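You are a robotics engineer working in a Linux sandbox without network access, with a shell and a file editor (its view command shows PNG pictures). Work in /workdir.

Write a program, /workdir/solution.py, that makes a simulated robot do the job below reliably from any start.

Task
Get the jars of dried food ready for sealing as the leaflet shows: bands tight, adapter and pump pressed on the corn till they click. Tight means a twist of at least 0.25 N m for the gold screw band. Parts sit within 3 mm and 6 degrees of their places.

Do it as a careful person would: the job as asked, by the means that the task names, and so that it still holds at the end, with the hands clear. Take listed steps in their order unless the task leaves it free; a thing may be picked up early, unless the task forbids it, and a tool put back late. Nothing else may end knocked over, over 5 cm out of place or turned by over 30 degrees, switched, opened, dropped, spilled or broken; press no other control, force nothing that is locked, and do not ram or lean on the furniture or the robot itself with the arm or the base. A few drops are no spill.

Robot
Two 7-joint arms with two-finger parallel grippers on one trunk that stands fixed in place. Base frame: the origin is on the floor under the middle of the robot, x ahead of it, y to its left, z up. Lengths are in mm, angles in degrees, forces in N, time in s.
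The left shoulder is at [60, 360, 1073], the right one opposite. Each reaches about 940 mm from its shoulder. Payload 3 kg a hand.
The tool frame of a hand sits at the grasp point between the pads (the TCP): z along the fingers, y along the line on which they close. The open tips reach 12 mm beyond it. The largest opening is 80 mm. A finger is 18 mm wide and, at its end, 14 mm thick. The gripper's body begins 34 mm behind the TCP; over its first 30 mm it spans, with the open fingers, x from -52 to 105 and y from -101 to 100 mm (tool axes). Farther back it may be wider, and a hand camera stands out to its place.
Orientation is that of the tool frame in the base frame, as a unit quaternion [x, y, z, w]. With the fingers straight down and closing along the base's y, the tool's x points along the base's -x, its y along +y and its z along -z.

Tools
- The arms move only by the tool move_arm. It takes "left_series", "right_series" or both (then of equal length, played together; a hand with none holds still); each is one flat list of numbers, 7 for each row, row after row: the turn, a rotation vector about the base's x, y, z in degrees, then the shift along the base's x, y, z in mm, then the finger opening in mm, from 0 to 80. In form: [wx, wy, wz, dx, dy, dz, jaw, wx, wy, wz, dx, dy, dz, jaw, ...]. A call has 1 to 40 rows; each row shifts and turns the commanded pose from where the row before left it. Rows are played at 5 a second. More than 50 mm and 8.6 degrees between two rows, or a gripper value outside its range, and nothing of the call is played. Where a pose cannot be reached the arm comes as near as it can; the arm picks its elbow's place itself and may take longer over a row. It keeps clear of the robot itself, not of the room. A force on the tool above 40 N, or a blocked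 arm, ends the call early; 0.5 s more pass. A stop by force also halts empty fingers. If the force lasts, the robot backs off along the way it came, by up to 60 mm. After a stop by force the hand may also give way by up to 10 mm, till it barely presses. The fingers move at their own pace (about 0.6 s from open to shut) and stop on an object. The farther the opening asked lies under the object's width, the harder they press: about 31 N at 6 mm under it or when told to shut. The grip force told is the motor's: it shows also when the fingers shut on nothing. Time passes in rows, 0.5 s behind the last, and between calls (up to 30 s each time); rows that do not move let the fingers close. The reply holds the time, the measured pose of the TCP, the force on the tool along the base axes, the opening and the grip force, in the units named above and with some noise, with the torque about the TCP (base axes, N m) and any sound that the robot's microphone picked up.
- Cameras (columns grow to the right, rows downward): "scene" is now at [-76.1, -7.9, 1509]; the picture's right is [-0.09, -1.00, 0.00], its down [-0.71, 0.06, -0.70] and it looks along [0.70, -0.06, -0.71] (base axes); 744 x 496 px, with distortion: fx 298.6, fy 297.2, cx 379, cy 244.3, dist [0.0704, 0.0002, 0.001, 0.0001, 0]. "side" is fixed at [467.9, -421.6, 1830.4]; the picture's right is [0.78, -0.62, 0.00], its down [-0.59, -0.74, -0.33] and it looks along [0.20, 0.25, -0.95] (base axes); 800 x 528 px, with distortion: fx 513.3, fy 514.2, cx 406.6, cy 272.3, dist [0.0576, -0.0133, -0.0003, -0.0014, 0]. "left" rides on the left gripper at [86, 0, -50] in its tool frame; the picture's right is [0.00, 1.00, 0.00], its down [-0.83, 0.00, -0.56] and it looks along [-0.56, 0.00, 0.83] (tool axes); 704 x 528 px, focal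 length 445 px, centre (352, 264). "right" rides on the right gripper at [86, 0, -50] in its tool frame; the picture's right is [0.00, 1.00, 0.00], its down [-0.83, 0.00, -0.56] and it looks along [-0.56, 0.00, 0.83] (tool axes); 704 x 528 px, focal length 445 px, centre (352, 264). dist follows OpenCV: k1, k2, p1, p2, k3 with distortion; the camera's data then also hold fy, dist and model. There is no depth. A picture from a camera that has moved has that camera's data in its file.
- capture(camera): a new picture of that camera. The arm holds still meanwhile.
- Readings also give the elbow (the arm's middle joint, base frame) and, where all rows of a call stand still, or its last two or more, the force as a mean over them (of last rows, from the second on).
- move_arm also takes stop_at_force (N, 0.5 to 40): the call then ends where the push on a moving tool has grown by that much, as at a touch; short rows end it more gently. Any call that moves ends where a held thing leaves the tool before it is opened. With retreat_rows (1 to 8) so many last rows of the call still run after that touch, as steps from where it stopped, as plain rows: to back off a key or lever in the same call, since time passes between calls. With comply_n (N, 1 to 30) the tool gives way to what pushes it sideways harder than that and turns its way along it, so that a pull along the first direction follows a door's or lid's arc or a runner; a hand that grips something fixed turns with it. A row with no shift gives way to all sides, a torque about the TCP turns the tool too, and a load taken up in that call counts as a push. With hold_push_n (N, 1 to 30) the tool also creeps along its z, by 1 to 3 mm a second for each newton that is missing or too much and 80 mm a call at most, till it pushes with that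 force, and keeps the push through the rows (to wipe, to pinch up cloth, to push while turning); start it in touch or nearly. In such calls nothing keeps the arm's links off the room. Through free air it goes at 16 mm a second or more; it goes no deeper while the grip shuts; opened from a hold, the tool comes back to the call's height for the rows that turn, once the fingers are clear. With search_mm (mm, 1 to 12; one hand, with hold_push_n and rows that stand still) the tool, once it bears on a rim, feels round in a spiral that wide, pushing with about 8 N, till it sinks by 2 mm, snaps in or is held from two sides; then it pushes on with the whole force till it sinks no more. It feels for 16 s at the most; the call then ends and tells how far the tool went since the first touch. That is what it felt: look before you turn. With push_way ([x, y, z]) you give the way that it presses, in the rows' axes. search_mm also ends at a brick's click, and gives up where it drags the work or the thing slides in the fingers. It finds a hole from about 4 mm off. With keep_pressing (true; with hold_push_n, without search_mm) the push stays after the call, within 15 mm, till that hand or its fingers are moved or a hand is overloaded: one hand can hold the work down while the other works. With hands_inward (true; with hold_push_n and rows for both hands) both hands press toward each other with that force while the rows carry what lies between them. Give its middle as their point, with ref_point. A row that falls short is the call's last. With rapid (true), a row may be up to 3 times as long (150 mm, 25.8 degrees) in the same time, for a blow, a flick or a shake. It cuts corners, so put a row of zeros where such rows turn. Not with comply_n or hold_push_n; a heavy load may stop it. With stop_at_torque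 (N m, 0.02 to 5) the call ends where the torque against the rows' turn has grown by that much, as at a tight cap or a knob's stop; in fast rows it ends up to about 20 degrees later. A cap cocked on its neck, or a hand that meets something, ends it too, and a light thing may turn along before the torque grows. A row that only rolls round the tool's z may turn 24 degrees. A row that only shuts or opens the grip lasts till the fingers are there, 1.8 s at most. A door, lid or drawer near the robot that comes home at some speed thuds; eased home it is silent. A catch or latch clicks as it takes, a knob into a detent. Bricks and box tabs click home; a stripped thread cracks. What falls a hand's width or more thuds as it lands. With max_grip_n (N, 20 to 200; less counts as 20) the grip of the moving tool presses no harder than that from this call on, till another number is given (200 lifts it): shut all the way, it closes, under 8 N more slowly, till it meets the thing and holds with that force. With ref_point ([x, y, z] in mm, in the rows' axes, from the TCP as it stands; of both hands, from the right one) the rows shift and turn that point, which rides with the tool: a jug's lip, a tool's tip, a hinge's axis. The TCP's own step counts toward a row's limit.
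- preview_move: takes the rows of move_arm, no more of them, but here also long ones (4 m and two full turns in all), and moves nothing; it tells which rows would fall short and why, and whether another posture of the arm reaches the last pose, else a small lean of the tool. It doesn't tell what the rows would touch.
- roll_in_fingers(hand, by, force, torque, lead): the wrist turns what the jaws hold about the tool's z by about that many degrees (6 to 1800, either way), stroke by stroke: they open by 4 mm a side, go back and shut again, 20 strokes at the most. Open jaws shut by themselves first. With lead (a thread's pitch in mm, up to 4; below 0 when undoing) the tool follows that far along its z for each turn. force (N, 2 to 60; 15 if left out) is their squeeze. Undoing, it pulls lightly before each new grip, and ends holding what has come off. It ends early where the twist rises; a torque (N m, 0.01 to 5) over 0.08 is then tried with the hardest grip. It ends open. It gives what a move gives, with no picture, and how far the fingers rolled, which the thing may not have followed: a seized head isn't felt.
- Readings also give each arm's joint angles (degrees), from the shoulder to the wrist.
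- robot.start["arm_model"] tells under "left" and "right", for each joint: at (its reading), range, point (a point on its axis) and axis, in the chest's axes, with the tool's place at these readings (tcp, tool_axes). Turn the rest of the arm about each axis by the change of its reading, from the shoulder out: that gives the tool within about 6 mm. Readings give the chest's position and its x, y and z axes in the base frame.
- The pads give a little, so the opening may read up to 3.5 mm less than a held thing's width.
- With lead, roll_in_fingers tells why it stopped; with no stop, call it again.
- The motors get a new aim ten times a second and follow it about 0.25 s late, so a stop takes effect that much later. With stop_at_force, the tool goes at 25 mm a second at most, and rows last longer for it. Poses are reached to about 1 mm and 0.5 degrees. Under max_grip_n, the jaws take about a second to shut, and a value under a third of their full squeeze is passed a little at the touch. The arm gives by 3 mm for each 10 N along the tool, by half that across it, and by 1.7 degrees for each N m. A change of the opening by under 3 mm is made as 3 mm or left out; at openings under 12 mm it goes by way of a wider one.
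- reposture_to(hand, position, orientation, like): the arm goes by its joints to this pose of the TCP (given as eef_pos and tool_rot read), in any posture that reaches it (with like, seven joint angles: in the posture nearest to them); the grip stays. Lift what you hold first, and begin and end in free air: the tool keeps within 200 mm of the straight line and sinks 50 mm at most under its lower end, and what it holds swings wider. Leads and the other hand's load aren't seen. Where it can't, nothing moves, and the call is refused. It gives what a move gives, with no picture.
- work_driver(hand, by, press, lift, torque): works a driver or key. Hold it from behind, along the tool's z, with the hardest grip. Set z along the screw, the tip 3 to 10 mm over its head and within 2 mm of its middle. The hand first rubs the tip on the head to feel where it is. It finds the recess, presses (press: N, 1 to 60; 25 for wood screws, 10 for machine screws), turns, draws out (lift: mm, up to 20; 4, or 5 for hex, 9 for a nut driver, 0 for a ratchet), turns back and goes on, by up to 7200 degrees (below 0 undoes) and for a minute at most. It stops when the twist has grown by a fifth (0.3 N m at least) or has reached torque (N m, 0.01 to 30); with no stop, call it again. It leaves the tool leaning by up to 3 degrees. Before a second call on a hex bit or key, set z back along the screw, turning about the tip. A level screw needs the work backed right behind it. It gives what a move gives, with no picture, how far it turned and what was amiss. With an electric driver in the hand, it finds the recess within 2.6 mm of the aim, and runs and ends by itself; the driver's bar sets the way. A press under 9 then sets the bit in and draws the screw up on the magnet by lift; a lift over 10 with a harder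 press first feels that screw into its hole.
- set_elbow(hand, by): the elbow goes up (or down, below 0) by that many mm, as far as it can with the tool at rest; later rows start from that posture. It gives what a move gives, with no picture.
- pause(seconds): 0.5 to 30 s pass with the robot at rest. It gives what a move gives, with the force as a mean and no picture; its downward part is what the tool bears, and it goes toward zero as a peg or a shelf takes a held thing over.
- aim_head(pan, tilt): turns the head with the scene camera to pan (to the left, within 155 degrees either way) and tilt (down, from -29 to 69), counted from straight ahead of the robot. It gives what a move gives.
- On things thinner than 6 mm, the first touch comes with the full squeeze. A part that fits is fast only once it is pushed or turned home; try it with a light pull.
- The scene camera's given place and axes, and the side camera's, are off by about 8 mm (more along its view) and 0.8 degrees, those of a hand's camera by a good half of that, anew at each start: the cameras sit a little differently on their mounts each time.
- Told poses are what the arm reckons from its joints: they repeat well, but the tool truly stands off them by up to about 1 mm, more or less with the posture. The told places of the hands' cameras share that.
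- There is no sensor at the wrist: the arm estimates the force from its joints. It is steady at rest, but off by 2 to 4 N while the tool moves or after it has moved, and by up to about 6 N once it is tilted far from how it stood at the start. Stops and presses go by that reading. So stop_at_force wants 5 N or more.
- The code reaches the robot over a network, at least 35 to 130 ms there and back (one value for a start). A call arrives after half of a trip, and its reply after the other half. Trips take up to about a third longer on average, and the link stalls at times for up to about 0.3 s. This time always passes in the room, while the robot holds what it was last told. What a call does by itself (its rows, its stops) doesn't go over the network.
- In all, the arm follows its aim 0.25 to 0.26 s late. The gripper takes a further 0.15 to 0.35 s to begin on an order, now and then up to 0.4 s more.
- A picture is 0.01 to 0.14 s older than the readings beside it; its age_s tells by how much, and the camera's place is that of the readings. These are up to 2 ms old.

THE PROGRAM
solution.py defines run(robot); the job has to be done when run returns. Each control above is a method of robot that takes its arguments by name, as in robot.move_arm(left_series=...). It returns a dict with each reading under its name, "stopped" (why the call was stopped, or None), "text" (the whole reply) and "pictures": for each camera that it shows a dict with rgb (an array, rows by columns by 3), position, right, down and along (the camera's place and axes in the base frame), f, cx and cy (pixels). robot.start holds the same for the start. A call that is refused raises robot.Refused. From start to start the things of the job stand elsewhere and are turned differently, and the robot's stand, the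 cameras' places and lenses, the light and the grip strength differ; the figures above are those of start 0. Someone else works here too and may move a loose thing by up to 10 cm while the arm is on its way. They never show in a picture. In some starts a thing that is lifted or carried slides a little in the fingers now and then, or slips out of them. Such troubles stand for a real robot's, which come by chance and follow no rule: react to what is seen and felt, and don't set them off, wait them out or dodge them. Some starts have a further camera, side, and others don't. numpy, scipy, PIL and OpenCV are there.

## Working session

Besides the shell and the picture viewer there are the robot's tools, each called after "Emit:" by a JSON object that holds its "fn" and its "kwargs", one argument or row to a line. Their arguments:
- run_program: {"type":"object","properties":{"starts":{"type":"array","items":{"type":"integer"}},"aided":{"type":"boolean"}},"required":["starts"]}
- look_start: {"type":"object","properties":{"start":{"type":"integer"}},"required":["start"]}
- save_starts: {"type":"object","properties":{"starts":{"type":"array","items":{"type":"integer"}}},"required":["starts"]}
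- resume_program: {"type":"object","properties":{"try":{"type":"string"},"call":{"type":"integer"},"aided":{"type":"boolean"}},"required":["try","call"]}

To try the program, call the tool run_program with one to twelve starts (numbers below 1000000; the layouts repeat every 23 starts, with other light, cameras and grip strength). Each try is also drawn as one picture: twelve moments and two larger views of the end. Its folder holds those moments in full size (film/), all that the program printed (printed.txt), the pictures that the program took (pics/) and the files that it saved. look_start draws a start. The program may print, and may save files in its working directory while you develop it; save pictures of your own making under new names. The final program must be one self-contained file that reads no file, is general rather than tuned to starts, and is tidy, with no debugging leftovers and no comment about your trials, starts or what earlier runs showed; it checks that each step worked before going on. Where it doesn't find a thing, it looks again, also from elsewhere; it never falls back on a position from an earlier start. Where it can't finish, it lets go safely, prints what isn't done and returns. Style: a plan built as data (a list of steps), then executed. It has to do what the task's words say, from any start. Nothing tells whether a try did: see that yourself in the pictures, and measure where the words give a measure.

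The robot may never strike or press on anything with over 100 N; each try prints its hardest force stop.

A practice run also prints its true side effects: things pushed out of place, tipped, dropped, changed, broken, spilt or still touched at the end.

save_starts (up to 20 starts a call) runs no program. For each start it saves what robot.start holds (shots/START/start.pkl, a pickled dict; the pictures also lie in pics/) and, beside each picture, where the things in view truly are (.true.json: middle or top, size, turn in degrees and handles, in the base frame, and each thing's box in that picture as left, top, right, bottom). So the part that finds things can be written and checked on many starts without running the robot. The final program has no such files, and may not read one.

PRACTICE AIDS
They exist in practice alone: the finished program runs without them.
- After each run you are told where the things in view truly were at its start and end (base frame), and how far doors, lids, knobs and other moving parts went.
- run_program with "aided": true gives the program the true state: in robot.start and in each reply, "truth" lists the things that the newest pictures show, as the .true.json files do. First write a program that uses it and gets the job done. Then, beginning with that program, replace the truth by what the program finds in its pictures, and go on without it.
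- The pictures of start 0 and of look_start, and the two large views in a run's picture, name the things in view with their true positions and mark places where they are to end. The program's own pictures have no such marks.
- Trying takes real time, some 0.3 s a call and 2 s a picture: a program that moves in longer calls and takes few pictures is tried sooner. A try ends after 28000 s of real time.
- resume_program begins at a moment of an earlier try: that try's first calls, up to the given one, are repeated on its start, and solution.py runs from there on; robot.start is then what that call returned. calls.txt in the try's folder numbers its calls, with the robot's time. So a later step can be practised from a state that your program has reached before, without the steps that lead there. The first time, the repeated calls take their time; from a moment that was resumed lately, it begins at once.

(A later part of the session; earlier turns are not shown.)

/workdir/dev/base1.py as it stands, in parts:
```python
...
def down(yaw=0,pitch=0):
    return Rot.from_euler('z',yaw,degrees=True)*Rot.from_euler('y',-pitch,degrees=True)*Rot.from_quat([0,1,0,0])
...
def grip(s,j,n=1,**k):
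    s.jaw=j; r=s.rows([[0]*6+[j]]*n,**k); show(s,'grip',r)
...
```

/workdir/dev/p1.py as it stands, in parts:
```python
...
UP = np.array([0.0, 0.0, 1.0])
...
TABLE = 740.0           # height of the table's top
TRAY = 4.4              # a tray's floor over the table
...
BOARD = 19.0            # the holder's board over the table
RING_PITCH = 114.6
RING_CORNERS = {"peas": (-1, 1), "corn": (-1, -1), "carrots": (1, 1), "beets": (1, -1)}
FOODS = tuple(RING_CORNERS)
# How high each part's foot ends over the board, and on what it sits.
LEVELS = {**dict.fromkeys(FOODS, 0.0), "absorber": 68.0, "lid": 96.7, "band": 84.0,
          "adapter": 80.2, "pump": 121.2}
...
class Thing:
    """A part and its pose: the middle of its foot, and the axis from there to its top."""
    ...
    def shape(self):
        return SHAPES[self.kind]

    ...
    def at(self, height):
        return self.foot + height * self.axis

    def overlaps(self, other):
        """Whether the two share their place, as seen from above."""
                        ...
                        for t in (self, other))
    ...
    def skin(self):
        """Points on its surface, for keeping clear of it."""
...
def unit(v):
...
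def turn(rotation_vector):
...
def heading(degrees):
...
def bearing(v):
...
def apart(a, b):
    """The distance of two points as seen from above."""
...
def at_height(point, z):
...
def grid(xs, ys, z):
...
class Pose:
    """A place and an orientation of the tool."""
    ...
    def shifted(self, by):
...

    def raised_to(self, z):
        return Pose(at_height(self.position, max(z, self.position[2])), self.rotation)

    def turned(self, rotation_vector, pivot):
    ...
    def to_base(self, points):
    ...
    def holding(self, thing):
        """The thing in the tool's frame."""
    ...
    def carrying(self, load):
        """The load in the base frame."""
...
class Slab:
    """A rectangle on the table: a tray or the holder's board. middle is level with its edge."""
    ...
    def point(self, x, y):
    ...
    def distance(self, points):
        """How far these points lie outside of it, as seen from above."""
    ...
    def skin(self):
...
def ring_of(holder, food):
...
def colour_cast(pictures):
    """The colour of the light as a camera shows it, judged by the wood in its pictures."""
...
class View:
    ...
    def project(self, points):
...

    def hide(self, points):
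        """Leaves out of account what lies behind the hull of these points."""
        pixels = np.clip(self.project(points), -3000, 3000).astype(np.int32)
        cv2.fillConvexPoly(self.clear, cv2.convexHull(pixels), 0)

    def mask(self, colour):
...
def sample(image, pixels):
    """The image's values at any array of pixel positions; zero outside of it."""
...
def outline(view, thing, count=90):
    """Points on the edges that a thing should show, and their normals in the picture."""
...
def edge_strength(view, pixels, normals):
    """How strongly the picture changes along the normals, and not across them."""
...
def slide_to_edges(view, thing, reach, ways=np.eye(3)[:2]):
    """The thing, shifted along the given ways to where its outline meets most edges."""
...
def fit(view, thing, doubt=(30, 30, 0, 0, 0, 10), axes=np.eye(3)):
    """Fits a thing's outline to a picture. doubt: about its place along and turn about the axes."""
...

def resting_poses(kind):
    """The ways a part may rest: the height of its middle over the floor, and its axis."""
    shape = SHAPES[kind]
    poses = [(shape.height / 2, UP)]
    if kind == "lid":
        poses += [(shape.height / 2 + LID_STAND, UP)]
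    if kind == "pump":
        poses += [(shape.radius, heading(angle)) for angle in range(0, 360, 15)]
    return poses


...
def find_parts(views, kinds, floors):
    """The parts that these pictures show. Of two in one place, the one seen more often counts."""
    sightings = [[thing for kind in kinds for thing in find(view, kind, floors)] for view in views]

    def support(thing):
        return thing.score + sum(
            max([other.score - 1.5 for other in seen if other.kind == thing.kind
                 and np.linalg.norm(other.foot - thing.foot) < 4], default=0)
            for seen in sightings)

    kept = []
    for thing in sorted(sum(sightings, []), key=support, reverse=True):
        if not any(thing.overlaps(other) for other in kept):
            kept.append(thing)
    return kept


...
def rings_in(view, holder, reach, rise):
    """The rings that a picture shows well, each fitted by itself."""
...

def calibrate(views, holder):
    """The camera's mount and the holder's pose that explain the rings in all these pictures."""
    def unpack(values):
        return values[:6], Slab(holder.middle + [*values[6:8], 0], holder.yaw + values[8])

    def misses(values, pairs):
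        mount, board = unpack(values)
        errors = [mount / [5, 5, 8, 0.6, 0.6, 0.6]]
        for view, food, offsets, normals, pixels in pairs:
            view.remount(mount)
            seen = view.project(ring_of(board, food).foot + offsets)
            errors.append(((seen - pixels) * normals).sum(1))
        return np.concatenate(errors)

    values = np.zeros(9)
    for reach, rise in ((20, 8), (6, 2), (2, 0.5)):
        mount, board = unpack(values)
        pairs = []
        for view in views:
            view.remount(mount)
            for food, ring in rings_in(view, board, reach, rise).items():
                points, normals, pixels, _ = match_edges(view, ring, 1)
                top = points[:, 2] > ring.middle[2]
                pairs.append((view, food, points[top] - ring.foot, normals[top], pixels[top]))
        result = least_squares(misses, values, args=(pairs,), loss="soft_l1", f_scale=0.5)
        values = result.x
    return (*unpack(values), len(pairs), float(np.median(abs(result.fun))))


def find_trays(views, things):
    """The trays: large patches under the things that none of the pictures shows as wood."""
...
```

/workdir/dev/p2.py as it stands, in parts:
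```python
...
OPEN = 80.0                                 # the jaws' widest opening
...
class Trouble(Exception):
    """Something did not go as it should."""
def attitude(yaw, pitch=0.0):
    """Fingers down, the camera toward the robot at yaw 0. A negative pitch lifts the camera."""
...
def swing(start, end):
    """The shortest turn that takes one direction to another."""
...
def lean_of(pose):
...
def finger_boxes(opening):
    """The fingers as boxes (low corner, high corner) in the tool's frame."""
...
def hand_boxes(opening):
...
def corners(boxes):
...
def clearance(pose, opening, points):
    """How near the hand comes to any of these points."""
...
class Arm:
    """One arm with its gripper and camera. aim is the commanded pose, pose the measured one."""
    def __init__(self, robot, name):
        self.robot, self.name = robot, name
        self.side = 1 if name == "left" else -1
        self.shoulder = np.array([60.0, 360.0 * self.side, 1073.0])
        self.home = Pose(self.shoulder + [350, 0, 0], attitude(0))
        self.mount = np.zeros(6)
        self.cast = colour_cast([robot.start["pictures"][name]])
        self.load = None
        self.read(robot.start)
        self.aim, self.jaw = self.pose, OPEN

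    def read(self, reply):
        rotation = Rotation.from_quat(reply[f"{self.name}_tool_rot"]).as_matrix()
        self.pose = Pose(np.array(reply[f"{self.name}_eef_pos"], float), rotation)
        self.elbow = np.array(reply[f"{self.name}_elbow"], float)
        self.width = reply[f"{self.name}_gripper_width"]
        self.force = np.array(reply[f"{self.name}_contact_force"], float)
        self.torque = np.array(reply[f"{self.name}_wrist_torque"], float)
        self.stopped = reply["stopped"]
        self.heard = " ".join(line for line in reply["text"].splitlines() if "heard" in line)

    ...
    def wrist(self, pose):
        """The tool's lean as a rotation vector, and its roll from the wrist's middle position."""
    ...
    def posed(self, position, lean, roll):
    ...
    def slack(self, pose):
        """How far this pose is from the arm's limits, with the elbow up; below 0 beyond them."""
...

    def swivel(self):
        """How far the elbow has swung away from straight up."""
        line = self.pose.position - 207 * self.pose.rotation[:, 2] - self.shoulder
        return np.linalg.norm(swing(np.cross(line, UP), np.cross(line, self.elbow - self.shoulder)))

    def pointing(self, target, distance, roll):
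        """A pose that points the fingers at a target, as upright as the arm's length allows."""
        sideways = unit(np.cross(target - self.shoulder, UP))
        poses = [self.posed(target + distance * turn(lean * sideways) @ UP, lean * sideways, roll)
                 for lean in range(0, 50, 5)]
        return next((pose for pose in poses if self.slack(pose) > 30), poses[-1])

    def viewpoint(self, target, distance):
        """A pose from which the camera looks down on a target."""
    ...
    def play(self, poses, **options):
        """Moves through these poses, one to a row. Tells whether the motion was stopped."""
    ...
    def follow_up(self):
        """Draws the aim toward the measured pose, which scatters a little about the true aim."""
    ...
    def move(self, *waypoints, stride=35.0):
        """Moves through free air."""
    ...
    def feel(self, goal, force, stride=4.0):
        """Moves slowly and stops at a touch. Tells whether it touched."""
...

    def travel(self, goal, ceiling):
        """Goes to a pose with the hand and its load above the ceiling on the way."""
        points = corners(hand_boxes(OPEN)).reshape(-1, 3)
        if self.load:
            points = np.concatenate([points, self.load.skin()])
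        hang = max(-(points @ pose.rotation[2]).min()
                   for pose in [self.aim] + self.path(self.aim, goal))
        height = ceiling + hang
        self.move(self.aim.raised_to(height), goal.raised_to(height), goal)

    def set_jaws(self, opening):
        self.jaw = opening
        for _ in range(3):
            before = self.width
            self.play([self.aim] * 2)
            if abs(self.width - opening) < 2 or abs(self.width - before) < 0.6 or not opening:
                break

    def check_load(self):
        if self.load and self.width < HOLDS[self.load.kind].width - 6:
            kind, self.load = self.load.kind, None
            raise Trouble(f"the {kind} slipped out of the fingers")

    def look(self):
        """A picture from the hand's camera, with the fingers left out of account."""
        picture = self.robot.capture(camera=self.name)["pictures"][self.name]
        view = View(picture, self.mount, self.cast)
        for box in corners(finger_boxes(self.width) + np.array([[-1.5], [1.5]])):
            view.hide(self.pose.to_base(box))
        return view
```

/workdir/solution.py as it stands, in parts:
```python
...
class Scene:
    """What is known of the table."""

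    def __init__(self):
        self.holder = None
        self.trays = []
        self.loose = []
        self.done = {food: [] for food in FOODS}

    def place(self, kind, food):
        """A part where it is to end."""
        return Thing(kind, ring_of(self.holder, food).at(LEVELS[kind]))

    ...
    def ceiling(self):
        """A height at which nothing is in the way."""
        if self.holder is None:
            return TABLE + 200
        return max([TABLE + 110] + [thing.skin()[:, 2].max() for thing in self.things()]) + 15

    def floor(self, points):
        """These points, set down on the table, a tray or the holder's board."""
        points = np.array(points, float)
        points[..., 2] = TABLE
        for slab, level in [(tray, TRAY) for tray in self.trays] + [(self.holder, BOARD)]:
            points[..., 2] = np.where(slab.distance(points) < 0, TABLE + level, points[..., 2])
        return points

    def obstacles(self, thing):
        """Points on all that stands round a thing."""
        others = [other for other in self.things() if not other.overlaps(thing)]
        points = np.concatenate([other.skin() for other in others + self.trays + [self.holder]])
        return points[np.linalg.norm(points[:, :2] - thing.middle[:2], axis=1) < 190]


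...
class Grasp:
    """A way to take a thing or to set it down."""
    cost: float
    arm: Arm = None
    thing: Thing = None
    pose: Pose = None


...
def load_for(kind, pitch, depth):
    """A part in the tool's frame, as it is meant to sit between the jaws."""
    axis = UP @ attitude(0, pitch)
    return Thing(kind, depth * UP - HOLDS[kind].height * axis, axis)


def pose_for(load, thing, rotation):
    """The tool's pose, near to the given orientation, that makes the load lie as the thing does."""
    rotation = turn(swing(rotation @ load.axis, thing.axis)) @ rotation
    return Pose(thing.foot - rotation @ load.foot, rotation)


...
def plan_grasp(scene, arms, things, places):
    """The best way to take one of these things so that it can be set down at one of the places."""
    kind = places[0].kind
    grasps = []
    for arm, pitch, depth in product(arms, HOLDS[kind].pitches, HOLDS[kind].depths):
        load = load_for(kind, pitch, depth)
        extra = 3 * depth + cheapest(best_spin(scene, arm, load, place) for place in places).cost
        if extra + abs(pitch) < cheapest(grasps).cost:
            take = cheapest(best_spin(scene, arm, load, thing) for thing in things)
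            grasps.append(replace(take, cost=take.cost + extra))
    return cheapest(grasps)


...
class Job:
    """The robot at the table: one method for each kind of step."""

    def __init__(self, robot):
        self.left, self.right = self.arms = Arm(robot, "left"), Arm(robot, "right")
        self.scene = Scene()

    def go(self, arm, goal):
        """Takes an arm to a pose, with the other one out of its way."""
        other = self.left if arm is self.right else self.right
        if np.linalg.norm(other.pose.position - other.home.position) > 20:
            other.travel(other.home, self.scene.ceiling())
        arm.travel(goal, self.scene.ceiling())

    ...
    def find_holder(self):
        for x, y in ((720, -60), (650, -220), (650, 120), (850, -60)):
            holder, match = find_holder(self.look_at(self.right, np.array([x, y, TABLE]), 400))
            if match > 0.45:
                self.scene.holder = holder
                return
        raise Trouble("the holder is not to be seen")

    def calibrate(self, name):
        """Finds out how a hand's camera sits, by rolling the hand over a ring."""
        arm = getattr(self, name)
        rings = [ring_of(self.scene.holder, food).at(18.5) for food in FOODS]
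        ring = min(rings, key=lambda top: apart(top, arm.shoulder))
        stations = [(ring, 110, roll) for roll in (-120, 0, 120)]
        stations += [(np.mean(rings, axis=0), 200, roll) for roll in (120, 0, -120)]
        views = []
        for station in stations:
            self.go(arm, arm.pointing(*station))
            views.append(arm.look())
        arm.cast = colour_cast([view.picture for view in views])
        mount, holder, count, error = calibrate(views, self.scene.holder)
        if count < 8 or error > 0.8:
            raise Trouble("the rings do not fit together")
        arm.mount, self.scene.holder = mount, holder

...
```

```bash
cd /workdir/dev; python - <<'E'
import re
p=open('p1.py').read()
p=p.replace('''    def raised_to(self, z):''','''    def backed(self, by):
        """The pose drawn back along the fingers."""
        return self.shifted(-by * self.rotation[:, 2])

    def raised_to(self, z):''')
p=p.replace('''def resting_poses(kind):''','''def sight(view, thing, reach=8, least=0.65):
    """The thing as a picture shows it, within reach of where it should be; None if it does not."""
    guess = slide_to_edges(view, thing, reach)
    level, askew = fit(view, guess), fit(view, guess, (30, 30, 5, 5, 5, 10))
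    best = askew if askew.edges > level.edges + 0.15 else level
    return best if best.edges > least else None


def end_match(view, pump):
    """How well the picture shows the pump's two ends, which tell the way it points."""
    points, normals = outline(view, pump)
    ends = abs((points - pump.foot) @ pump.axis - 58) > 38
    strength = edge_strength(view, view.project(points[ends]), normals[ends])
    return (strength / (strength + 2)).mean()


def right_way_round(views, thing):
    """A lying pump looks much the same from either end: this tries both."""
    if thing.kind != "pump" or thing.axis[2] > 0.5:
        return thing
    return max(thing, replace(thing, foot=thing.at(117), axis=-thing.axis), key=lambda pump: sum(
        end_match(view, fit(view, slide_to_edges(view, pump, 3))) for view in views))


def resting_poses(kind):''')
p=p.replace('''            kept.append(thing)
    return kept''','''            kept.append(right_way_round(views, thing))
    return kept''')
open('p1.py','w').write(p)

p=open('p2.py').read()
p=p.replace('''        self.home = Pose(self.shoulder + [350, 0, 0], attitude(0))
''','')
p=p.replace('''        self.elbow = np.array(reply[f"{self.name}_elbow"], float)
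''','''        self.joints = list(reply[f"{self.name}_joint angles"])
''')
a=p.index('    def swivel(self):'); b=p.index('    def pointing(')
p=p[:a]+p[b:]
p=p.replace('''    def set_jaws(self, opening):''','''    def raise_elbow(self):
        """Takes the elbow back to straight up. The hand may swing meanwhile."""
        like = [-bearing(self.aim.position - self.shoulder), 0, 0, 120, 0, 60, self.joints[6]]
        self.read(self.robot.reposture_to(
            hand=self.name, position=self.aim.position.tolist(), like=like,
            orientation=Rotation.from_matrix(self.aim.rotation).as_quat().tolist()))
        self.follow_up()

    def set_jaws(self, opening):''')
p=p.replace('''    def travel(self, goal, ceiling):''','''    def push(self, force, poses=None, **options):
        """Presses down with a force, at rest or on the way through these poses."""
        return self.play(poses or [self.aim] * 8, hold_push_n=force, push_way=[0, 0, -1], **options)

    def travel(self, goal, ceiling):''')
open('p2.py','w').write(p)
E
cat > p3.py <<'E'


# ---------------------------------------------------------------------------------------------
# What is on the table, and how to take it
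# ---------------------------------------------------------------------------------------------

@dataclass(frozen=True)
class Hold:
    """How a part is held and brought to its seat."""
    height: float       # where on its axis the pads bear
    depths: tuple       # how far beyond the TCP that may be, the best first
    width: float        # what the jaws read on it
    opening: float      # of the jaws round it
    entry: float        # how far over its place it may first touch
    peek: tuple         # how far beside and over its place the camera sees past it to the seat
    pitches: tuple = (0, -10, 10, -20, 20, -30)


HOLDS = {
    **dict.fromkeys(FOODS, Hold(92, (5,), 65.2, OPEN, 19, (20, 115))),
    "absorber": Hold(12, (8, 9.5), 34.2, 48, 30, (0, 85)),
    "lid": Hold(1.5, (7,), 65.7, OPEN, 4, (10, 65)),
    "band": Hold(9, (5, 8, 11), 71.7, OPEN, 16, (20, 75)),
    "adapter": Hold(44, (4, 6), 33.6, 52, 20, (35, 85)),
    "pump": Hold(80, (3,), 38.5, 56, 10, (0, 22), (45, 35, 55, 90)),
}
HOVER = 65.0            # how far short of a grasp the hand stops to look


class Scene:
    """What is known of the table."""

    def __init__(self):
        self.holder = None
        self.trays = []
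        self.loose = []
        self.done = {food: [] for food in FOODS}

    def place(self, kind, food):
        """A part where it is to end."""
        return Thing(kind, ring_of(self.holder, food).at(LEVELS[kind]))

    def stack(self, food):
        return [ring_of(self.holder, food)] + [self.place(kind, food) for kind in self.done[food]]

    def seat(self, food):
        """The part on which the next one is centred."""
        return [thing for thing in self.stack(food) if thing.kind != "absorber"][-1]

    def placed(self):
        return [thing for food in FOODS for thing in self.stack(food)]

    def ceiling(self):
        """A height at which nothing is in the way."""
        if not self.trays:
            return TABLE + 135
        return max(thing.skin()[:, 2].max() for thing in self.loose + self.placed()) + 15

    def floor(self, points):
        """These points, set down on the table, a tray or the holder's board."""
        points = np.array(points, float)
        points[..., 2] = TABLE
        for slab, level in [(tray, TRAY) for tray in self.trays] + [(self.holder, BOARD)]:
            points[..., 2] = np.where(slab.distance(points) < 0, TABLE + level, points[..., 2])
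        return points

    def obstacles(self, thing):
        """Points on all that stands round a thing."""
        others = [other for other in self.loose + self.placed() if not other.overlaps(thing)]
        return np.concatenate([other.skin() for other in others + self.trays + [self.holder]])


@dataclass(frozen=True, eq=False)
class Grasp:
    """A way to take a thing or to set it down."""
    cost: float
    arm: Arm = None
    thing: Thing = None
    pose: Pose = None


NO_GRASP = Grasp(np.inf)


def cheapest(grasps):
    return min(grasps, key=lambda grasp: grasp.cost, default=NO_GRASP)


def load_for(kind, pitch, depth):
    """A part in the tool's frame, as it is meant to sit between the jaws."""
    axis = UP @ attitude(0, pitch)
    return Thing(kind, depth * UP - HOLDS[kind].height * axis, axis)


def pose_for(load, thing, rotation):
    """The tool's pose, near to the given orientation, that makes the load lie as the thing does."""
    rotation = turn(swing(rotation @ load.axis, thing.axis)) @ rotation
    return Pose(thing.foot - rotation @ load.foot, rotation)


class Site:
    """A thing, or the place for one, with what stands round it."""

    def __init__(self, scene, thing):
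        self.thing = thing
        self.floor = scene.floor(thing.middle)[2]
        points = scene.obstacles(thing)
        self.points = points[np.linalg.norm(points[:, :2] - thing.middle[:2], axis=1) < 190]

    def approach(self, arm, load):
        """Of all the tool's poses round the thing's axis, the one with most room and reach."""
        thing, opening = self.thing, HOLDS[self.thing.kind].opening
        hand = corners(hand_boxes(opening)).reshape(-1, 3)
        first = pose_for(load, thing, attitude(0))
        grasps = []
        for spin in range(0, 360, 10):
            pose = first.turned(spin * thing.axis, thing.foot)
            if lean_of(pose) > 60 or pose.to_base(hand)[:, 2].min() < self.floor + 1.2:
                continue
            spare = min(arm.slack(pose), arm.slack(pose.raised_to(TABLE + 220)))
            room = clearance(pose, opening, self.points) if spare > 0 else 0
            if room > 1.2:
                cost = (lean_of(pose) + 150 / room + 0.5 * max(0, 20 - spare)
                        + 0.03 * abs(arm.wrist(pose)[1]))
                grasps.append(Grasp(cost, arm, thing, pose))
        return cheapest(grasps)


def plan_grasp(scene, arms, things, places):
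    """The best way to take one of these things so that it can be set down at one of the places."""
    kind = places[0].kind
    sources, targets = ([Site(scene, thing) for thing in group] for group in (things, places))
    grasps = []
    for pitch, depth, arm in product(HOLDS[kind].pitches, HOLDS[kind].depths, arms):
        load = load_for(kind, pitch, depth)
        extra = 3 * depth + cheapest(site.approach(arm, load) for site in targets).cost
        if extra < cheapest(grasps).cost:
            take = cheapest(site.approach(arm, load) for site in sources)
            grasps.append(replace(take, cost=take.cost + extra))
    return cheapest(grasps)


def strain(arm, holder, lean):
    """By how much an arm with its fingers at this lean is too short for the farthest ring."""
    top = max((ring_of(holder, food).at(190) for food in FOODS),
              key=lambda point: apart(point, arm.shoulder))
    return max(0, 10 - arm.slack(arm.posed(top, lean * unit(np.cross(top - arm.shoulder, UP)), 0)))


def plan_pull(scene, left, right):
    """The least shift of the holder between the trays that brings its rings within easy reach."""
    points = np.concatenate([thing.skin() for thing in scene.trays + scene.loose])
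    front = max(tray.skin()[:, 0].min() for tray in scene.trays)
    gap = min(scene.holder.distance(points).min() - 1, 4)
    options = []
    for direction in range(156, 205, 2):
        for length in range(0, 250, 5):
            shift = length * heading(direction)
            holder = replace(scene.holder, middle=scene.holder.middle + shift)
            room = holder.distance(points).min()
            if length and (room < gap or holder.middle[0] < front + 65):
                break
            cost = 4 * strain(right, holder, 0) + strain(left, holder, 20) + 0.2 * length
            options.append((cost - 0.3 * min(room, 12) * (length > 0), shift))
    return min(options, key=lambda option: option[0])[1]
E
cat > p4.py <<'E'


# ---------------------------------------------------------------------------------------------
# The job
# ---------------------------------------------------------------------------------------------

class Job:
    """The robot at the table: one method for each kind of step."""

    def __init__(self, robot):
        self.left, self.right = self.arms = Arm(robot, "left"), Arm(robot, "right")
        self.scene = Scene()

    # -- getting about

    def park(self, arm):
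        middle = self.scene.holder.middle[1] if self.scene.holder else -70
        home = arm.posed(np.array([530, middle + 400 * arm.side, TABLE + 300]), np.zeros(3), 0)
        if np.linalg.norm(arm.pose.position - home.position) > 30:
            arm.travel(home, self.scene.ceiling())
        if abs(arm.joints[2]) > 30 and not arm.load:
            arm.raise_elbow()

    def go(self, arm, goal):
        """Takes an arm to a pose, with the other one out of its way."""
        self.park(self.left if arm is self.right else self.right)
        if abs(arm.joints[2]) > 45 and not arm.load:
            self.park(arm)
        arm.travel(goal, self.scene.ceiling())

    def look_at(self, arm, target, distance):
        self.go(arm, arm.viewpoint(target, distance))
        return arm.look()

    # -- getting to know the table

    def find_holder(self):
        for x, y in ((720, -60), (650, -220), (650, 120), (850, -60)):
            holder, match = find_holder(self.look_at(self.right, np.array([x, y, TABLE]), 400))
            if match > 0.45:
                self.scene.holder = holder
                return
        raise Trouble("the holder is not to be seen")

    def calibrate(self, name):
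        """Finds out how a hand's camera sits, by rolling the hand over a ring."""
        arm = getattr(self, name)
        rings = [ring_of(self.scene.holder, food).at(18.5) for food in FOODS]
        ring = min(rings, key=lambda top: apart(top, arm.shoulder))
        stations = [(ring, 110, roll) for roll in (-120, 0, 120)]
        stations += [(np.mean(rings, axis=0), 200, roll) for roll in (120, 0, -120)]
        views = []
        for station in stations:
            self.go(arm, arm.pointing(*station))
            views.append(arm.look())
        arm.cast = colour_cast([view.picture for view in views])
        mount, holder, count, error = calibrate(views, self.scene.holder)
        if count < 8 or error > 0.8:
            raise Trouble("the rings do not fit together")
        arm.mount, self.scene.holder = mount, holder

    def survey(self, name):
        """Looks over one half of the table for its tray and the loose parts."""
        arm, scene = getattr(self, name), self.scene
        middle = scene.holder.middle[1]
        views = [self.look_at(arm, np.array([x, middle + arm.side * y, TABLE]), 380)
                 for x, y in ((600, 170), (820, 170), (820, 340), (600, 340))]
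        kinds = (*HOLDS, "stand")
        floors = grid(np.arange(400, 1060, 5), middle + arm.side * np.arange(-20, 640, 5),
                      TABLE + TRAY).reshape(-1, 3)

        def on_this_side(thing):
            return (thing.middle[1] - middle) * arm.side > 0

        if not any(map(on_this_side, scene.trays)):
            scene.trays += filter(on_this_side, find_trays(views, find_parts(views, kinds, floors)))
        found = filter(on_this_side, find_parts(views, kinds, scene.floor(floors)))
        scene.loose = [thing for thing in scene.loose if not on_this_side(thing)]
        scene.loose += [thing for thing in found if not any(map(thing.overlaps, scene.placed()))]

    def locate_holder(self):
        """Measures the holder's pose anew."""
        scene = self.scene
        view = self.look_at(self.right, scene.holder.middle, 330)
        rings = rings_in(view, find_holder(view)[0], 8, 0)
        if len(rings) < 2:
            raise Trouble("the holder's rings are not to be seen")
        scene.holder = holder_under(rings)

    def draw_holder_near(self):
        """Pinches the walls of the two nearest rings together and slides the holder, if need be."""
        arm, scene = self.right, self.scene
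        shift = plan_pull(scene, *self.arms)
        if np.linalg.norm(shift) < 12:
            return
        first, second = sorted((ring_of(scene.holder, food).at(16) for food in FOODS),
                               key=lambda point: point[0])[:2]
        pinch = max((Pose((first + second) / 2, attitude(bearing(second - first) + quarter))
                     for quarter in (-90, 90)), key=arm.slack)
        arm.jaw = 64
        self.go(arm, pinch.backed(25))
        arm.grip(pinch, 39.5)
        arm.move(pinch.shifted(shift), stride=10)
        arm.release(64)
        scene.holder = replace(scene.holder, middle=scene.holder.middle + shift)
        self.locate_holder()

    # -- fetching

    def take(self, grasp):
        arm, kind = grasp.arm, grasp.thing.kind
        arm.jaw = HOLDS[kind].opening
        self.go(arm, grasp.pose.backed(HOVER))
        thing = sight(arm.look(), grasp.thing)
        if not thing:
            raise Trouble(f"the {kind} is no longer where it was")
        load = grasp.pose.holding(grasp.thing)
        pose = pose_for(load, thing, grasp.pose.rotation)
        arm.move(pose.backed(45 if kind == "pump" else 24))
        arm.grip(pose, HOLDS[kind].width)
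        arm.load = load
        self.scene.loose.remove(grasp.thing)

    def fetch(self, place):
        """Gets a part for this place into a hand that can set it there. Returns that hand's plan."""
        scene = self.scene
        if not any(arm.load for arm in self.arms):
            things = [thing for thing in scene.loose if thing.kind == place.kind]
            if not things:
                raise Trouble(f"no {place.kind} is to be seen")
            grasp = plan_grasp(scene, self.arms, things, [place])
            if grasp.cost > 250:
                grasp = plan_grasp(scene, self.arms, [self.relay(things, place)], [place])
            self.take(grasp)
        plan = cheapest(Site(scene, place).approach(arm, arm.load) for arm in self.arms if arm.load)
        if not plan.arm:
            raise Trouble(f"the {place.kind} cannot be set down as it is held")
        return plan

    def relay(self, things, place):
        """Moves a part that lies awkwardly to a free spot from which it is easy to take."""
        scene = self.scene
        spots = sorted(((plan_grasp(scene, self.arms, [spot], [place]).cost, spot)
                        for spot in free_spots(scene, things[0])), key=lambda entry: entry[0])
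        spots = [spot for cost, spot in spots if cost < spots[0][0] + 25]
        grasp = plan_grasp(scene, self.arms, things, spots) if spots else NO_GRASP
        if not grasp.arm:
            raise Trouble(f"the {place.kind} is out of reach")
        self.take(grasp)
        return self.set_aside(grasp.arm, spots)

    def set_aside(self, arm, spots):
        plan = cheapest(Site(self.scene, spot).approach(arm, arm.load) for spot in spots)
        self.go(arm, plan.pose.shifted(15 * UP))
        arm.feel(plan.pose.shifted(-2 * UP), 6)
        arm.release(HOLDS[plan.thing.kind].opening)
        self.scene.loose.append(plan.thing)
        return plan.thing

    def bring(self, kind, food):
        """Brings a part to just over its seat. Returns the arm and the tool's pose at the end."""
        hold, place = HOLDS[kind], self.scene.place(kind, food)
        plan = self.fetch(place)
        arm, (beside, over) = plan.arm, hold.peek
        self.go(arm, plan.pose.shifted(over * UP - beside * at_height(plan.pose.rotation[:, 0], 0)))
        view = arm.look()
        arm.find_load(view)
        seat = sight(view, self.scene.seat(food))
        if not seat:
            raise Trouble(f"the seat for the {kind} is no longer where it was")
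        place.foot[:2] = seat.foot[:2]
        pose = pose_for(arm.load, place, plan.pose.rotation)
        arm.move(pose.shifted(over * UP), pose.shifted((hold.entry + 6) * UP), stride=25)
        return arm, pose, place

    def confirm(self, arm, place, food):
        """Looks whether a part sits in its place."""
        thing = sight(arm.look(), place)
        if not thing:
            raise Trouble(f"the {place.kind} is not in its place")
        self.scene.done[food].append(place.kind)
        return thing

    # -- the leaflet's steps

    def put(self, kind, food):
        arm, pose, place = self.bring(kind, food)
        arm.feel(pose.shifted(-3 * UP), 7)
        if arm.pose.position[2] > pose.position[2] + 4:
            raise Trouble(f"the {kind} does not go down to its seat")
        arm.release(HOLDS[kind].opening)
        self.confirm(arm, place, food)

    def drop_in(self, kind, food):
        arm, pose, place = self.bring(kind, food)
        tips = pose.to_base(corners(finger_boxes(arm.width)))[..., 2].min()
        arm.feel(pose.shifted((self.scene.seat(food).at(99.5)[2] - tips) * UP), 7)
        arm.release(arm.width + 4.5)
        self.confirm(arm, place, food)

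    def start_band(self, food):
        arm, pose, place = self.bring("band", food)
        arm.feel(pose, 7)
        if arm.pose.position[2] > pose.position[2] + 10:
            arm.push(10, search_mm=3)
        if arm.pose.position[2] > pose.position[2] + 10:
            raise Trouble("the band does not go over the lid")
        arm.release(OPEN)
        place.foot[2] += 4.8
        self.confirm(arm, place, food)

    def press_on(self, kind, food):
        arm, pose, place = self.bring(kind, food)
        arm.heard = ""
        arm.feel(pose, 7)
        if arm.pose.position[2] > pose.position[2] + HOLDS[kind].entry - 3:
            arm.push(12, search_mm=4)
        for force in (15, 22, 30):
            if "snap" not in arm.heard:
                arm.push(force)
        if "snap" not in arm.heard:
            raise Trouble(f"the {kind} did not click")
        arm.release(HOLDS[kind].opening)
        self.confirm(arm, place, food)


@dataclass(frozen=True)
class Step:
    title: str
    action: object
    arguments: tuple = ()


PLAN = [
    Step("find the holder", Job.find_holder),
    Step("calibrate the right camera", Job.calibrate, ("right",)),
    Step("look over the right tray", Job.survey, ("right",)),
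    Step("calibrate the left camera", Job.calibrate, ("left",)),
    Step("look over the left tray", Job.survey, ("left",)),
    Step("bring the holder within reach", Job.draw_holder_near),
    *[Step(f"stand the {food} in the holder", Job.put, (food, food)) for food in FOODS],
    *[Step(f"lay an absorber on the {food}", Job.drop_in, ("absorber", food)) for food in FOODS],
    *[Step(f"lay a lid on the {food}", Job.put, ("lid", food)) for food in FOODS],
    *[Step(f"set a band on the {food}", Job.start_band, (food,)) for food in FOODS if food != "corn"],
    Step("press the adapter on the corn", Job.press_on, ("adapter", "corn")),
    Step("press the pump into the adapter", Job.press_on, ("pump", "corn")),
]


def attempt(job, step, refused):
    try:
        step.action(job, *step.arguments)
        return True
    except (Trouble, refused) as trouble:
        print(f"{step.title}: {trouble}")
    return False


def run(robot):
    job = Job(robot)
    for number, step in enumerate(PLAN):
        if not attempt(job, step, robot.Refused):
            print("Not done: " + "; ".join(step.title for step in PLAN[number:]))
            return
E
python - <<'E'
p=open('/workdir/dev/p1.py').read()
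p=p.replace('''def calibrate(views, holder):''','''def holder_under(rings):
    """The holder's pose that goes with two or more of its rings."""
    seen = np.array([complex(*ring.foot[:2]) for ring in rings.values()])
    model = np.array([complex(*RING_CORNERS[food]) for food in rings]) * RING_PITCH / 2
    yaw = np.angle(np.vdot(model - model.mean(), seen))
    middle = (seen - model * np.exp(1j * yaw)).mean()
    return Slab(np.array([middle.real, middle.imag, TABLE + BOARD]), np.degrees(yaw))


def calibrate(views, holder):''')
p=p.replace('''    for view in views:
        for thing in things:
            view.hide(thing.skin())
        shown = sample(view.clear, view.project(cells))
''','''    for view in views:
        shown = sample(view.without([thing.skin() for thing in things]), view.project(cells))
''')
p=p.replace('''    def hide(self, points):
        """Leaves out of account what lies behind the hull of these points."""
        pixels = np.clip(self.project(points), -3000, 3000).astype(np.int32)
        cv2.fillConvexPoly(self.clear, cv2.convexHull(pixels), 0)
''','''    def without(self, clouds):
        """The clear part of the picture, less what lies behind these clouds of points."""
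        clear = self.clear.copy()
        for points in clouds:
            pixels = np.clip(self.project(points), -3000, 3000).astype(np.int32)
            cv2.fillConvexPoly(clear, cv2.convexHull(pixels), 0)
            cv2.polylines(clear, [cv2.convexHull(pixels)], True, 0, 7)
        return clear

    def hide(self, *clouds):
        self.clear = self.without(clouds)
''')
open('/workdir/dev/p1.py','w').write(p)
p=open('/workdir/dev/p2.py').read()
p=p.replace('''        self.load = None
        self.read''','''        self.load = None
        self.heard = ""
        self.read''')
p=p.replace('self.heard = " ".join(','self.heard += " ".join(')
p=p.replace('''    def check_load(self):''','''    def grip(self, pose, width):
        """Feels its way to a pose and shuts the jaws on something of this width."""
        if self.feel(pose, 8):
            raise Trouble("the fingers met something on their way in")
        self.set_jaws(0)
        if abs(self.width - width) > 3:
            raise Trouble(f"the jaws shut to {self.width:.0f} mm instead of {width:.0f} mm")

    def release(self, opening):
        """Lets go and draws the hand back."""
        self.load = None
        self.set_jaws(opening)
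        self.move(self.aim.backed(HOVER), stride=20)

    def find_load(self, view):
        """Sees how the load sits between the jaws, and leaves it out of the picture's account."""
        axes = self.pose.rotation
        guess = slide_to_edges(view, self.pose.carrying(self.load), 5, axes.T[[0, 2]])
        thing = fit(view, guess, (3, 0.2, 3, 0.3, 4, 0), axes)
        if thing.edges > 0.5:
            self.load = self.pose.holding(thing)
        view.hide(self.pose.carrying(self.load).skin())

    def check_load(self):''')
p=p.replace('''        for box in corners(finger_boxes(self.width) + np.array([[-1.5], [1.5]])):
            view.hide(self.pose.to_base(box))
''','''        view.hide(*self.pose.to_base(corners(finger_boxes(self.width) + np.array([[-1], [1]]))))
''')
open('/workdir/dev/p2.py','w').write(p)
p=open('/workdir/dev/p3.py').read()
p=p.replace('''def strain(arm''','''def free_spots(scene, thing):
    """Ways to lay a thing down on the trays, with room round it and near to the holder."""
    points = scene.obstacles(thing)[::3, :2]
    lying = thing.axis[2] < 0.5
    height = thing.shape.radius if lying else thing.shape.height / 2
    spots = []
    for tray in scene.trays:
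        cells = np.array([tray.point(x, y) for x, y in product(range(-120, 121, 10), repeat=2)])
        room = np.linalg.norm(cells[:, None, :2] - points, axis=-1).min(1)
        far = np.linalg.norm(cells[:, :2] - [500, scene.holder.middle[1]], axis=1)
        best = (np.minimum(room, 90) - 0.1 * far).argmax()
        middle = at_height(cells[best], TABLE + TRAY + height)
        if room[best] > (thing.shape.height / 2 if lying else thing.shape.radius) + 8:
            spots += [Thing(thing.kind, middle - axis * thing.shape.height / 2, axis)
                      for axis in (heading(np.arange(0, 360, 30)) if lying else [UP])]
    return spots


def strain(arm''')
open('/workdir/dev/p3.py','w').write(p)
E
cat > tail.py <<'E'


# ======== dev only ========
import json, traceback, time
np.set_printoptions(precision=1,suppress=True,linewidth=200)
LOG=None
def log(*a):
    global LOG
    LOG=LOG or open('log.txt','w'); print(*a,file=LOG,flush=True)
KIND={'gold jar lid':'lid','gold screw band':'band','oxygen absorber':'absorber','teal jar adapter':'adapter',**{'jar of dried '+f:f for f in FOODS}}
class Spy:
    def __init__(s,r):
        s.r=r; s.start=dict(r.start); s.Refused=r.Refused; s.n=0; s.truth=[]; s.looks=open('looks.jsonl','w')
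        if 'left' not in (s.start.get('pictures') or {}) or 'right' not in s.start['pictures']: s.start['pictures']={k:{'rgb':np.full((9,9,3),99,np.uint8)} for k in ('left','right')}
    def __getattr__(s,n):
        def f(**k):
            o=getattr(s.r,n)(**k); s.n+=1; s.last=o
            if n=='capture':
                s.truth=o.get('truth') or []; a=getattr(JOB,k['camera'],None); log(f' #{s.n} LOOK {k["camera"]}')
                if a: print(json.dumps(dict(n=s.n,arm=a.name,width=a.width,pose=[a.pose.position.tolist(),a.pose.rotation.tolist()],state=dump(JOB),truth=[{q:t[q] for q in t if q in('name','centre','yaw','size','tilt')} for t in s.truth]),default=lambda x:np.asarray(x).tolist()),file=s.looks,flush=True)
            else:
                h=k.get('hand') or ('left' if 'left_series' in k else 'right'); g=lambda q:np.array(o[h+'_'+q])
                opt={q:v for q,v in k.items() if 'series' not in q and q not in('push_way','position','orientation','like','hand')}
                extra=[l for l in o['text'].splitlines() if 'heard' in l or 'search' in l or 'felt' in l]
                log(f' #{s.n} {o["clock"]:.0f}s {h[0]} {n[:4]}{len(k.get(h+"_series",[]))//7}',*[f'{q}={v}' for q,v in opt.items()],g('eef_pos'),'F',g('contact_force').round().astype(int),'Tz %.2f w %.1f'%(g('wrist_torque')[2],g('gripper_width')),'j3 %d ey %d'%(g('joint angles')[2],g('elbow')[1]),(o['stopped'] or '')[:70],*extra)
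            return o
        return f
def T2(t): return t and [t.kind,t.foot.tolist(),t.axis.tolist()]
def S2(s): return s and [s.middle.tolist(),float(s.yaw),list(map(float,s.half))]
def dump(job):
    sc=job.scene
    return dict(holder=S2(sc.holder),trays=[S2(t) for t in sc.trays],loose=[T2(t) for t in sc.loose],done=sc.done,arms={a.name:dict(mount=a.mount.tolist(),cast=a.cast.tolist(),jaw=float(a.jaw),load=T2(a.load)) for a in job.arms})
def restore(job,d):
    T=lambda t: t and Thing(t[0],np.array(t[1]),np.array(t[2])); S=lambda s: s and Slab(np.array(s[0]),s[1],tuple(s[2])); sc=job.scene
    sc.holder=S(d['holder']); sc.trays=[S(t) for t in d['trays']]; sc.loose=[T(t) for t in d['loose']]; sc.done=d['done']
    for a in job.arms:
        e=d['arms'][a.name]; a.mount=np.array(e['mount']); a.cast=np.array(e['cast'],np.float32); a.jaw=e['jaw']; a.load=T(e['load'])
def err(t):
    c=[np.array(q['centre']) for q in SPY.truth if KIND.get(q['name'],'pump' if 'pump' in q['name'] else '')==t.kind]
    if not c: return ''
    e=min((t.middle-q for q in c),key=np.linalg.norm)
    return f'err {e}' if np.linalg.norm(e)<25 else ''
def show(t): return t and f'{t.kind} {t.middle} tilt {np.linalg.norm(swing(UP,t.axis)):.1f}@{bearing(t.axis):.0f} e{t.edges:.2f} c{t.colour:.2f} {err(t)}'
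def hook(owner,name,after):
    f=owner[name] if isinstance(owner,dict) else getattr(owner,name)
    def g(*a,**k):
        o=f(*a,**k); after(o,*a,**k); return o
    owner.__setitem__(name,g) if isinstance(owner,dict) else setattr(owner,name,g)
G=globals()
hook(G,'sight',lambda o,v,t,*a,**k: log('   sight',show(o) or f'NONE {t.kind} {t.middle}',o and f'moved {o.middle-t.middle}'))
hook(G,'plan_pull',lambda o,*a: log('   pull',o))
hook(G,'find_holder',lambda o,*a: log('   holder',o[0].middle,o[0].yaw,round(o[1],2)))
hook(G,'holder_under',lambda o,r: log('   holder_under',o.middle,round(o.yaw,1),len(r)))
hook(G,'calibrate',lambda o,*a: log('   cal',np.round(o[0],2).tolist(),o[1].middle,round(o[1].yaw,1),o[2],round(o[3],2)))
hook(G,'plan_grasp',lambda o,s,a,t,p: log('   grasp %.0f'%o.cost,o.arm and (o.arm.name,o.thing.middle,'lean %.0f roll %.0f'%(lean_of(o.pose),o.arm.wrist(o.pose)[1]))))
hook(Arm,'find_load',lambda o,a,v: log('   load',a.load.at(HOLDS[a.load.kind].height),'pitch %.1f'%np.degrees(np.arctan2(a.load.axis[0],-a.load.axis[2])),show(a.pose.carrying(a.load))))
_attempt=attempt
def attempt(job,step,refused):
    global JOB
    JOB=job
    if RESUME and step is PLAN[0]: restore(job,RESUME['state'])
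    log(f'== {step.title} (call {SPY.n})'); print(json.dumps(dict(call=SPY.n,title=step.title,state=dump(job))),file=open('steps.jsonl','a'))
    try: ok=_attempt(job,step,refused)
    except Exception: print(traceback.format_exc()[-900:]); return False
    if 'look over' in step.title: log('   loose','; '.join(f'{t.kind}{t.middle.astype(int)}{t.edges:.2f}' for t in job.scene.loose),[(t.middle,round(t.yaw),np.array(t.half)) for t in job.scene.trays])
    return ok
_run=run
def run(robot):
    global SPY
    SPY=Spy(robot)
    if RESUME: SPY.n=RESUME['call']; del PLAN[:[s.title for s in PLAN].index(RESUME['title'])]
    if STOP: del PLAN[[STOP in s.title for s in PLAN].index(True):]
    _run(SPY)
E
cat > mk.py <<'E'
import sys,json,argparse
a=argparse.ArgumentParser(); a.add_argument('run',nargs='?'); a.add_argument('title',nargs='?'); a.add_argument('--stop'); a.add_argument('--extra'); a.add_argument('--final',action='store_true'); a=a.parse_args()
D='/workdir/dev/'; s=''.join(open(D+f'p{i}.py').read() for i in (1,2,3,4))
if not a.final:
    r=a.run and [d for d in map(json.loads,open(f'/workdir/runs/{a.run}/steps.jsonl')) if a.title in d['title']][0]
    if r: print('resume at call',r['call'],r['title'])
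    s+=open(D+'tail.py').read()+f'\nRESUME={r!r}\nSTOP={a.stop!r}\n'+(open(D+a.extra).read() if a.extra else '')
compile(s,'s','exec'); open('/workdir/solution.py','w').write(s)
E
python mk.py; cat ../runs/011_start5/calls.txt | head -8; python -c "
import json;d=json.load(open('/workdir/shots/0/pics/000_side.true.json'));print(d['things'][:2])"
```

```text
1 2.4 s move_arm
2 7.2 s move_arm
3 7.2 s capture
4 13.9 s move_arm
5 13.9 s capture
6 18.1 s move_arm
7 18.1 s capture
8 22.3 s move_arm
[{'name': 'jar holder', 'centre': [724.0, -129.0, 758.0], 'size': [224.0, 230.0, 37.0], 'yaw': -1.0, 'tilt': 0, 'foot_top_z': [740.0, 777.0], 'box': [343, 202, 484, 335]}, {'name': 'jar of dried corn', 'centre': [591.0, 85.0, 793.0], 'size': [73.0, 73.0, 98.0], 'yaw': -90.0, 'tilt': 0, 'foot_top_z': [744.0, 842.0], 'box': [286, 199, 325, 245]}]
```

Emit:
{"fn": "run_program", "kwargs": {
  "starts": [0],
  "aided": true
}}

```text
start 0: the program ran to its end; ended at 181 s after 74 calls; force stops 0; side effects: none; picture: runs/014_start0/film.png
truly, at the start (base frame, mm): jar holder middle [724.0, -129.0, 758.0], turned -1.0 degrees; jar of dried corn middle [591.0, 85.0, 793.0], turned -90.0 degrees; oxygen absorber middle [580.0, 290.0, 752.0], turned -90.0 degrees; gold jar lid middle [591.0, -325.0, 758.0], turned -90.0 degrees; jar of dried peas middle [571.0, 185.0, 793.0], turned -165.0 degrees; oxygen absorber middle [668.0, 317.0, 752.0], turned -152.0 degrees; gold jar lid middle [591.0, -425.0, 758.0], turned -90.0 degrees; jar of dried carrots middle [695.0, 85.0, 793.0], turned -90.0 degrees; oxygen absorber middle [770.0, 214.0, 752.0], turned 8.0 degrees; gold jar lid middle [695.0, -325.0, 758.0], turned -90.0 degrees; jar of dried beets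 middle [695.0, 185.0, 793.0], turned -90.0 degrees; oxygen absorber middle [884.0, 197.0, 748.0], turned -153.0 degrees; gold jar lid middle [695.0, -425.0, 758.0], turned -90.0 degrees; gold screw band middle [591.0, -525.0, 753.0], turned -90.0 degrees; gold screw band middle [695.0, -525.0, 753.0], turned -90.0 degrees; gold screw band middle [801.0, -437.0, 753.0], turned -80.0 degrees
truly, at the end (base frame, mm): jar holder middle [679.0, -109.0, 758.0], turned -2.0 degrees; jar of dried corn middle [595.0, 88.0, 793.0], turned -90.0 degrees; oxygen absorber middle [580.0, 290.0, 752.0], turned -90.0 degrees; gold jar lid middle [591.0, -325.0, 758.0], turned -90.0 degrees; jar of dried peas middle [620.0, -161.0, 808.0], turned 156.0 degrees; oxygen absorber middle [668.0, 317.0, 752.0], turned -152.0 degrees; gold jar lid middle [591.0, -425.0, 758.0], turned -90.0 degrees; jar of dried carrots middle [695.0, 85.0, 793.0], turned -90.0 degrees; oxygen absorber middle [770.0, 214.0, 752.0], turned 8.0 degrees; gold jar lid middle [695.0, -325.0, 758.0], turned -90.0 degrees; jar of dried beets middle [695.0, 185.0, 793.0], turned -90.0 degrees; oxygen absorber middle [884.0, 197.0, 748.0], turned -153.0 degrees; gold jar lid middle [695.0, -425.0, 758.0], turned -90.0 degrees; gold screw band middle [591.0, -525.0, 753.0], turned -90.0 degrees; gold screw band middle [695.0, -525.0, 753.0], turned -90.0 degrees; gold screw band middle [801.0, -437.0, 753.0], turned -80.0 degrees
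stand the corn in the holder: the corn slipped out of the fingers
Not done: stand the corn in the holder; stand the carrots in the holder; stand the beets in the holder; lay an absorber on the peas; lay an absorber on the corn; lay an absorber on the carrots; lay an absorber on the beets; lay a lid on the peas; lay a lid on the corn; lay a lid on the carrots; lay a lid on the beets; set a band on the peas; set a band on the carrots; set a band on the beets; press the adapter on the corn; press the pump into the adapter
```

```bash
cd /workdir/runs/014_start0; grep -v '^ #' log.txt | head -14; sed -n '/bring the holder/,$p' log.txt
```

```text
== find the holder (call 0)
   holder [ 720. -128.  759.] 88 0.54
== calibrate the right camera (call 3)
   cal [-3.0, 0.01, -5.19, -0.04, 0.19, -0.0] [ 724.3 -126.3  759. ] 88.6 17 0.21
== look over the right tray (call 16)
   loose lid[ 694 -424  757]1.07; lid[ 694 -324  757]1.04; lid[ 590 -424  757]1.10; adapter[ 799 -340  769]1.14; lid[ 590 -324  757]1.08; band[ 800 -437  752]1.03; band[ 695 -525  752]1.03; band[ 591 -525  752]0.97 [(array([ 699.6, -395.2,  751. ]), 89, array([198.7, 170.7]))]
== calibrate the left camera (call 24)
   cal [-2.13, -0.39, -8.48, -0.2, 0.39, -0.07] [ 723.8 -125.3  759. ] 88.6 19 0.26
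== look over the left tray (call 37)
   loose lid[ 694 -424  757]1.07; lid[ 694 -324  757]1.04; lid[ 590 -424  757]1.10; adapter[ 799 -340  769]1.14; lid[ 590 -324  757]1.08; band[ 800 -437  752]1.03; band[ 695 -525  752]1.03; band[ 591 -525  752]0.97; stand[798 135 753]1.18; beets[694 185 793]1.18; absorber[882 197 747]1.10; absorber[579 290 752]1.02; pump[835 252 764]0.92; corn[590  84 793]1.12; carrots[694  84 793]1.08; peas[570 184 793]1.05; absorber[666 316 752]1.02; absorber[769 213 752]0.80 [(array([ 699.6, -395.2,  751. ]), 89, array([198.7, 170.7])), (array([694., 184., 751.]), 90, array([156., 166.]))]
== bring the holder within reach (call 45)
   pull [-45.7  20.3   0. ]
   holder [ 680. -108.  759.] 88 0.66
   holder_under [ 679.4 -106.7  759. ] 87.8 3
== bring the holder within reach (call 45)
   pull [-45.7  20.3   0. ]
 #46 123s l move12 [ 529.1  273.8 1040.3] F [-1  0  0] Tz 0.26 w 80.1 j3 -21 ey 376 
 #47 128s r move17 [ 668.  -123.7  800. ] F [0 0 0] Tz -0.03 w 64.1 j3 4 ey -275 
 #48 130s r move7 stop_at_force=8 [ 666.5 -124.4  774.1] F [1 0 0] Tz 0.10 w 64.1 j3 3 ey -271 
 #49 132s r move2 [ 666.6 -124.5  774.5] F [0 0 0] Tz 0.09 w 42.0 j3 3 ey -271 
 #50 134s r move6 [ 621.5 -104.6  773.8] F [ 1 -2  0] Tz -0.11 w 42.3 j3 3 ey -263 
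 #51 135s r move2 [ 620.9 -103.9  775.3] F [1 2 0] Tz -0.06 w 64.1 j3 4 ey -263 
 #52 137s r move4 [ 621.2 -103.8  839.6] F [ 0  0 -1] Tz -0.07 w 64.1 j3 4 ey -275 
 #53 142s r move22 [ 678.  -105.5 1002.1] F [1 0 0] Tz -0.08 w 64.1 j3 14 ey -284 
 #54 LOOK right
   holder [ 680. -108.  759.] 88 0.66
   holder_under [ 679.4 -106.7  759. ] 87.8 3
== stand the peas in the holder (call 54)
   grasp 21 ('left', array([570.5, 184.2, 793.4]), 'lean 0 roll 14')
 #55 147s r move19 [ 530.4 -506.8 1039.4] F [0 0 0] Tz 0.01 w 64.1 j3 -6 ey -377 
 #56 149s l move7 [569.8 183.9 907. ] F [0 0 1] Tz 0.13 w 80.1 j3 -20 ey 288 
 #57 LOOK left
   sight peas [570.8 185.2 793.4] tilt 0.0@-136 e0.86 c0.69 err [-0.2  0.2  0.4] moved [0.3 1.1 0. ]
 #58 150s l move2 [571.1 184.9 866. ] F [-1  0  1] Tz 0.21 w 80.1 j3 -18 ey 272 
 #59 153s l move7 stop_at_force=8 [571.3 185.  841.7] F [-1  0  0] Tz 0.28 w 80.1 j3 -17 ey 266 
 #60 154s l move2 [571.2 185.1 841.7] F [-1  0  0] Tz 0.24 w 65.8 j3 -17 ey 266 
 #61 158s l move16 [ 620.3 -182.3  969.9] F [-1  0 -3] Tz 0.22 w 65.8 j3 -4 ey 146 
 #62 LOOK left
   load [-3.9 -0.1 11. ] pitch -0.1 peas [ 620.  -186.   915.9] tilt 0.3@-52 e0.73 c0.34 err [ 0.  -4.  -6.1]
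   sight peas ring [ 619.9 -161.8  768.2] tilt 0.0@97 e1.11 c1.00  moved [-0.1 -0.1 -0. ]
 #63 160s l move5 [ 620.9 -158.1  887.2] F [-1  1 -2] Tz 0.22 w 65.8 j3 -6 ey 149 
 #64 162s l move8 stop_at_force=7 [ 620.6 -158.1  858.8] F [-1  0 -2] Tz -0.02 w 65.8 j3 -5 ey 146 
 #65 164s l move2 [ 620.7 -158.2  859.3] F [-1  0  0] Tz 0.16 w 79.8 j3 -5 ey 146 
 #66 165s l move4 [ 621.3 -158.   923.7] F [-1  0  0] Tz -0.13 w 79.8 j3 -5 ey 154 
 #67 LOOK left
   sight peas [ 620.  -161.7  808. ] tilt 0.0@-68 e0.89 c0.69 err [ 0.  -0.7 -0. ] moved [ 0.1  0.2 -0. ]
== stand the corn in the holder (call 67)
   grasp 24 ('right', array([590.5,  84.8, 793.4]), 'lean 0 roll -55')
 #68 169s l move16 [ 529.4  292.8 1040.2] F [-1  0 -1] Tz 0.13 w 79.8 j3 -20 ey 378 
 #69 175s r move20 [591.2  85.1 906. ] F [ 1  0 -1] Tz 0.01 w 80.1 j3 15 ey -225 
 #70 LOOK right
   sight corn [591.5  85.1 793.4] tilt 0.0@-104 e0.93 c0.75 err [0.5 0.1 0.4] moved [ 0.9  0.3 -0. ]
 #71 176s r move2 [592.1  85.4 866.2] F [0 0 0] Tz 0.05 w 80.1 j3 14 ey -219 
 #72 178s r move7 stop_at_force=8 [591.8  85.5 841. ] F [0 1 1] Tz 0.07 w 80.1 j3 13 ey -213 
 #73 180s r move2 [592.   85.5 841.3] F [1 1 1] Tz 0.09 w 65.2 j3 13 ey -213 
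 #74 181s r move14 [592.3  85.7 955.9] F [0 0 0] Tz 0.00 w 15.1 j3 15 ey -232 stopped in row 4 (right hand): the held thing left the tool; the comma
```

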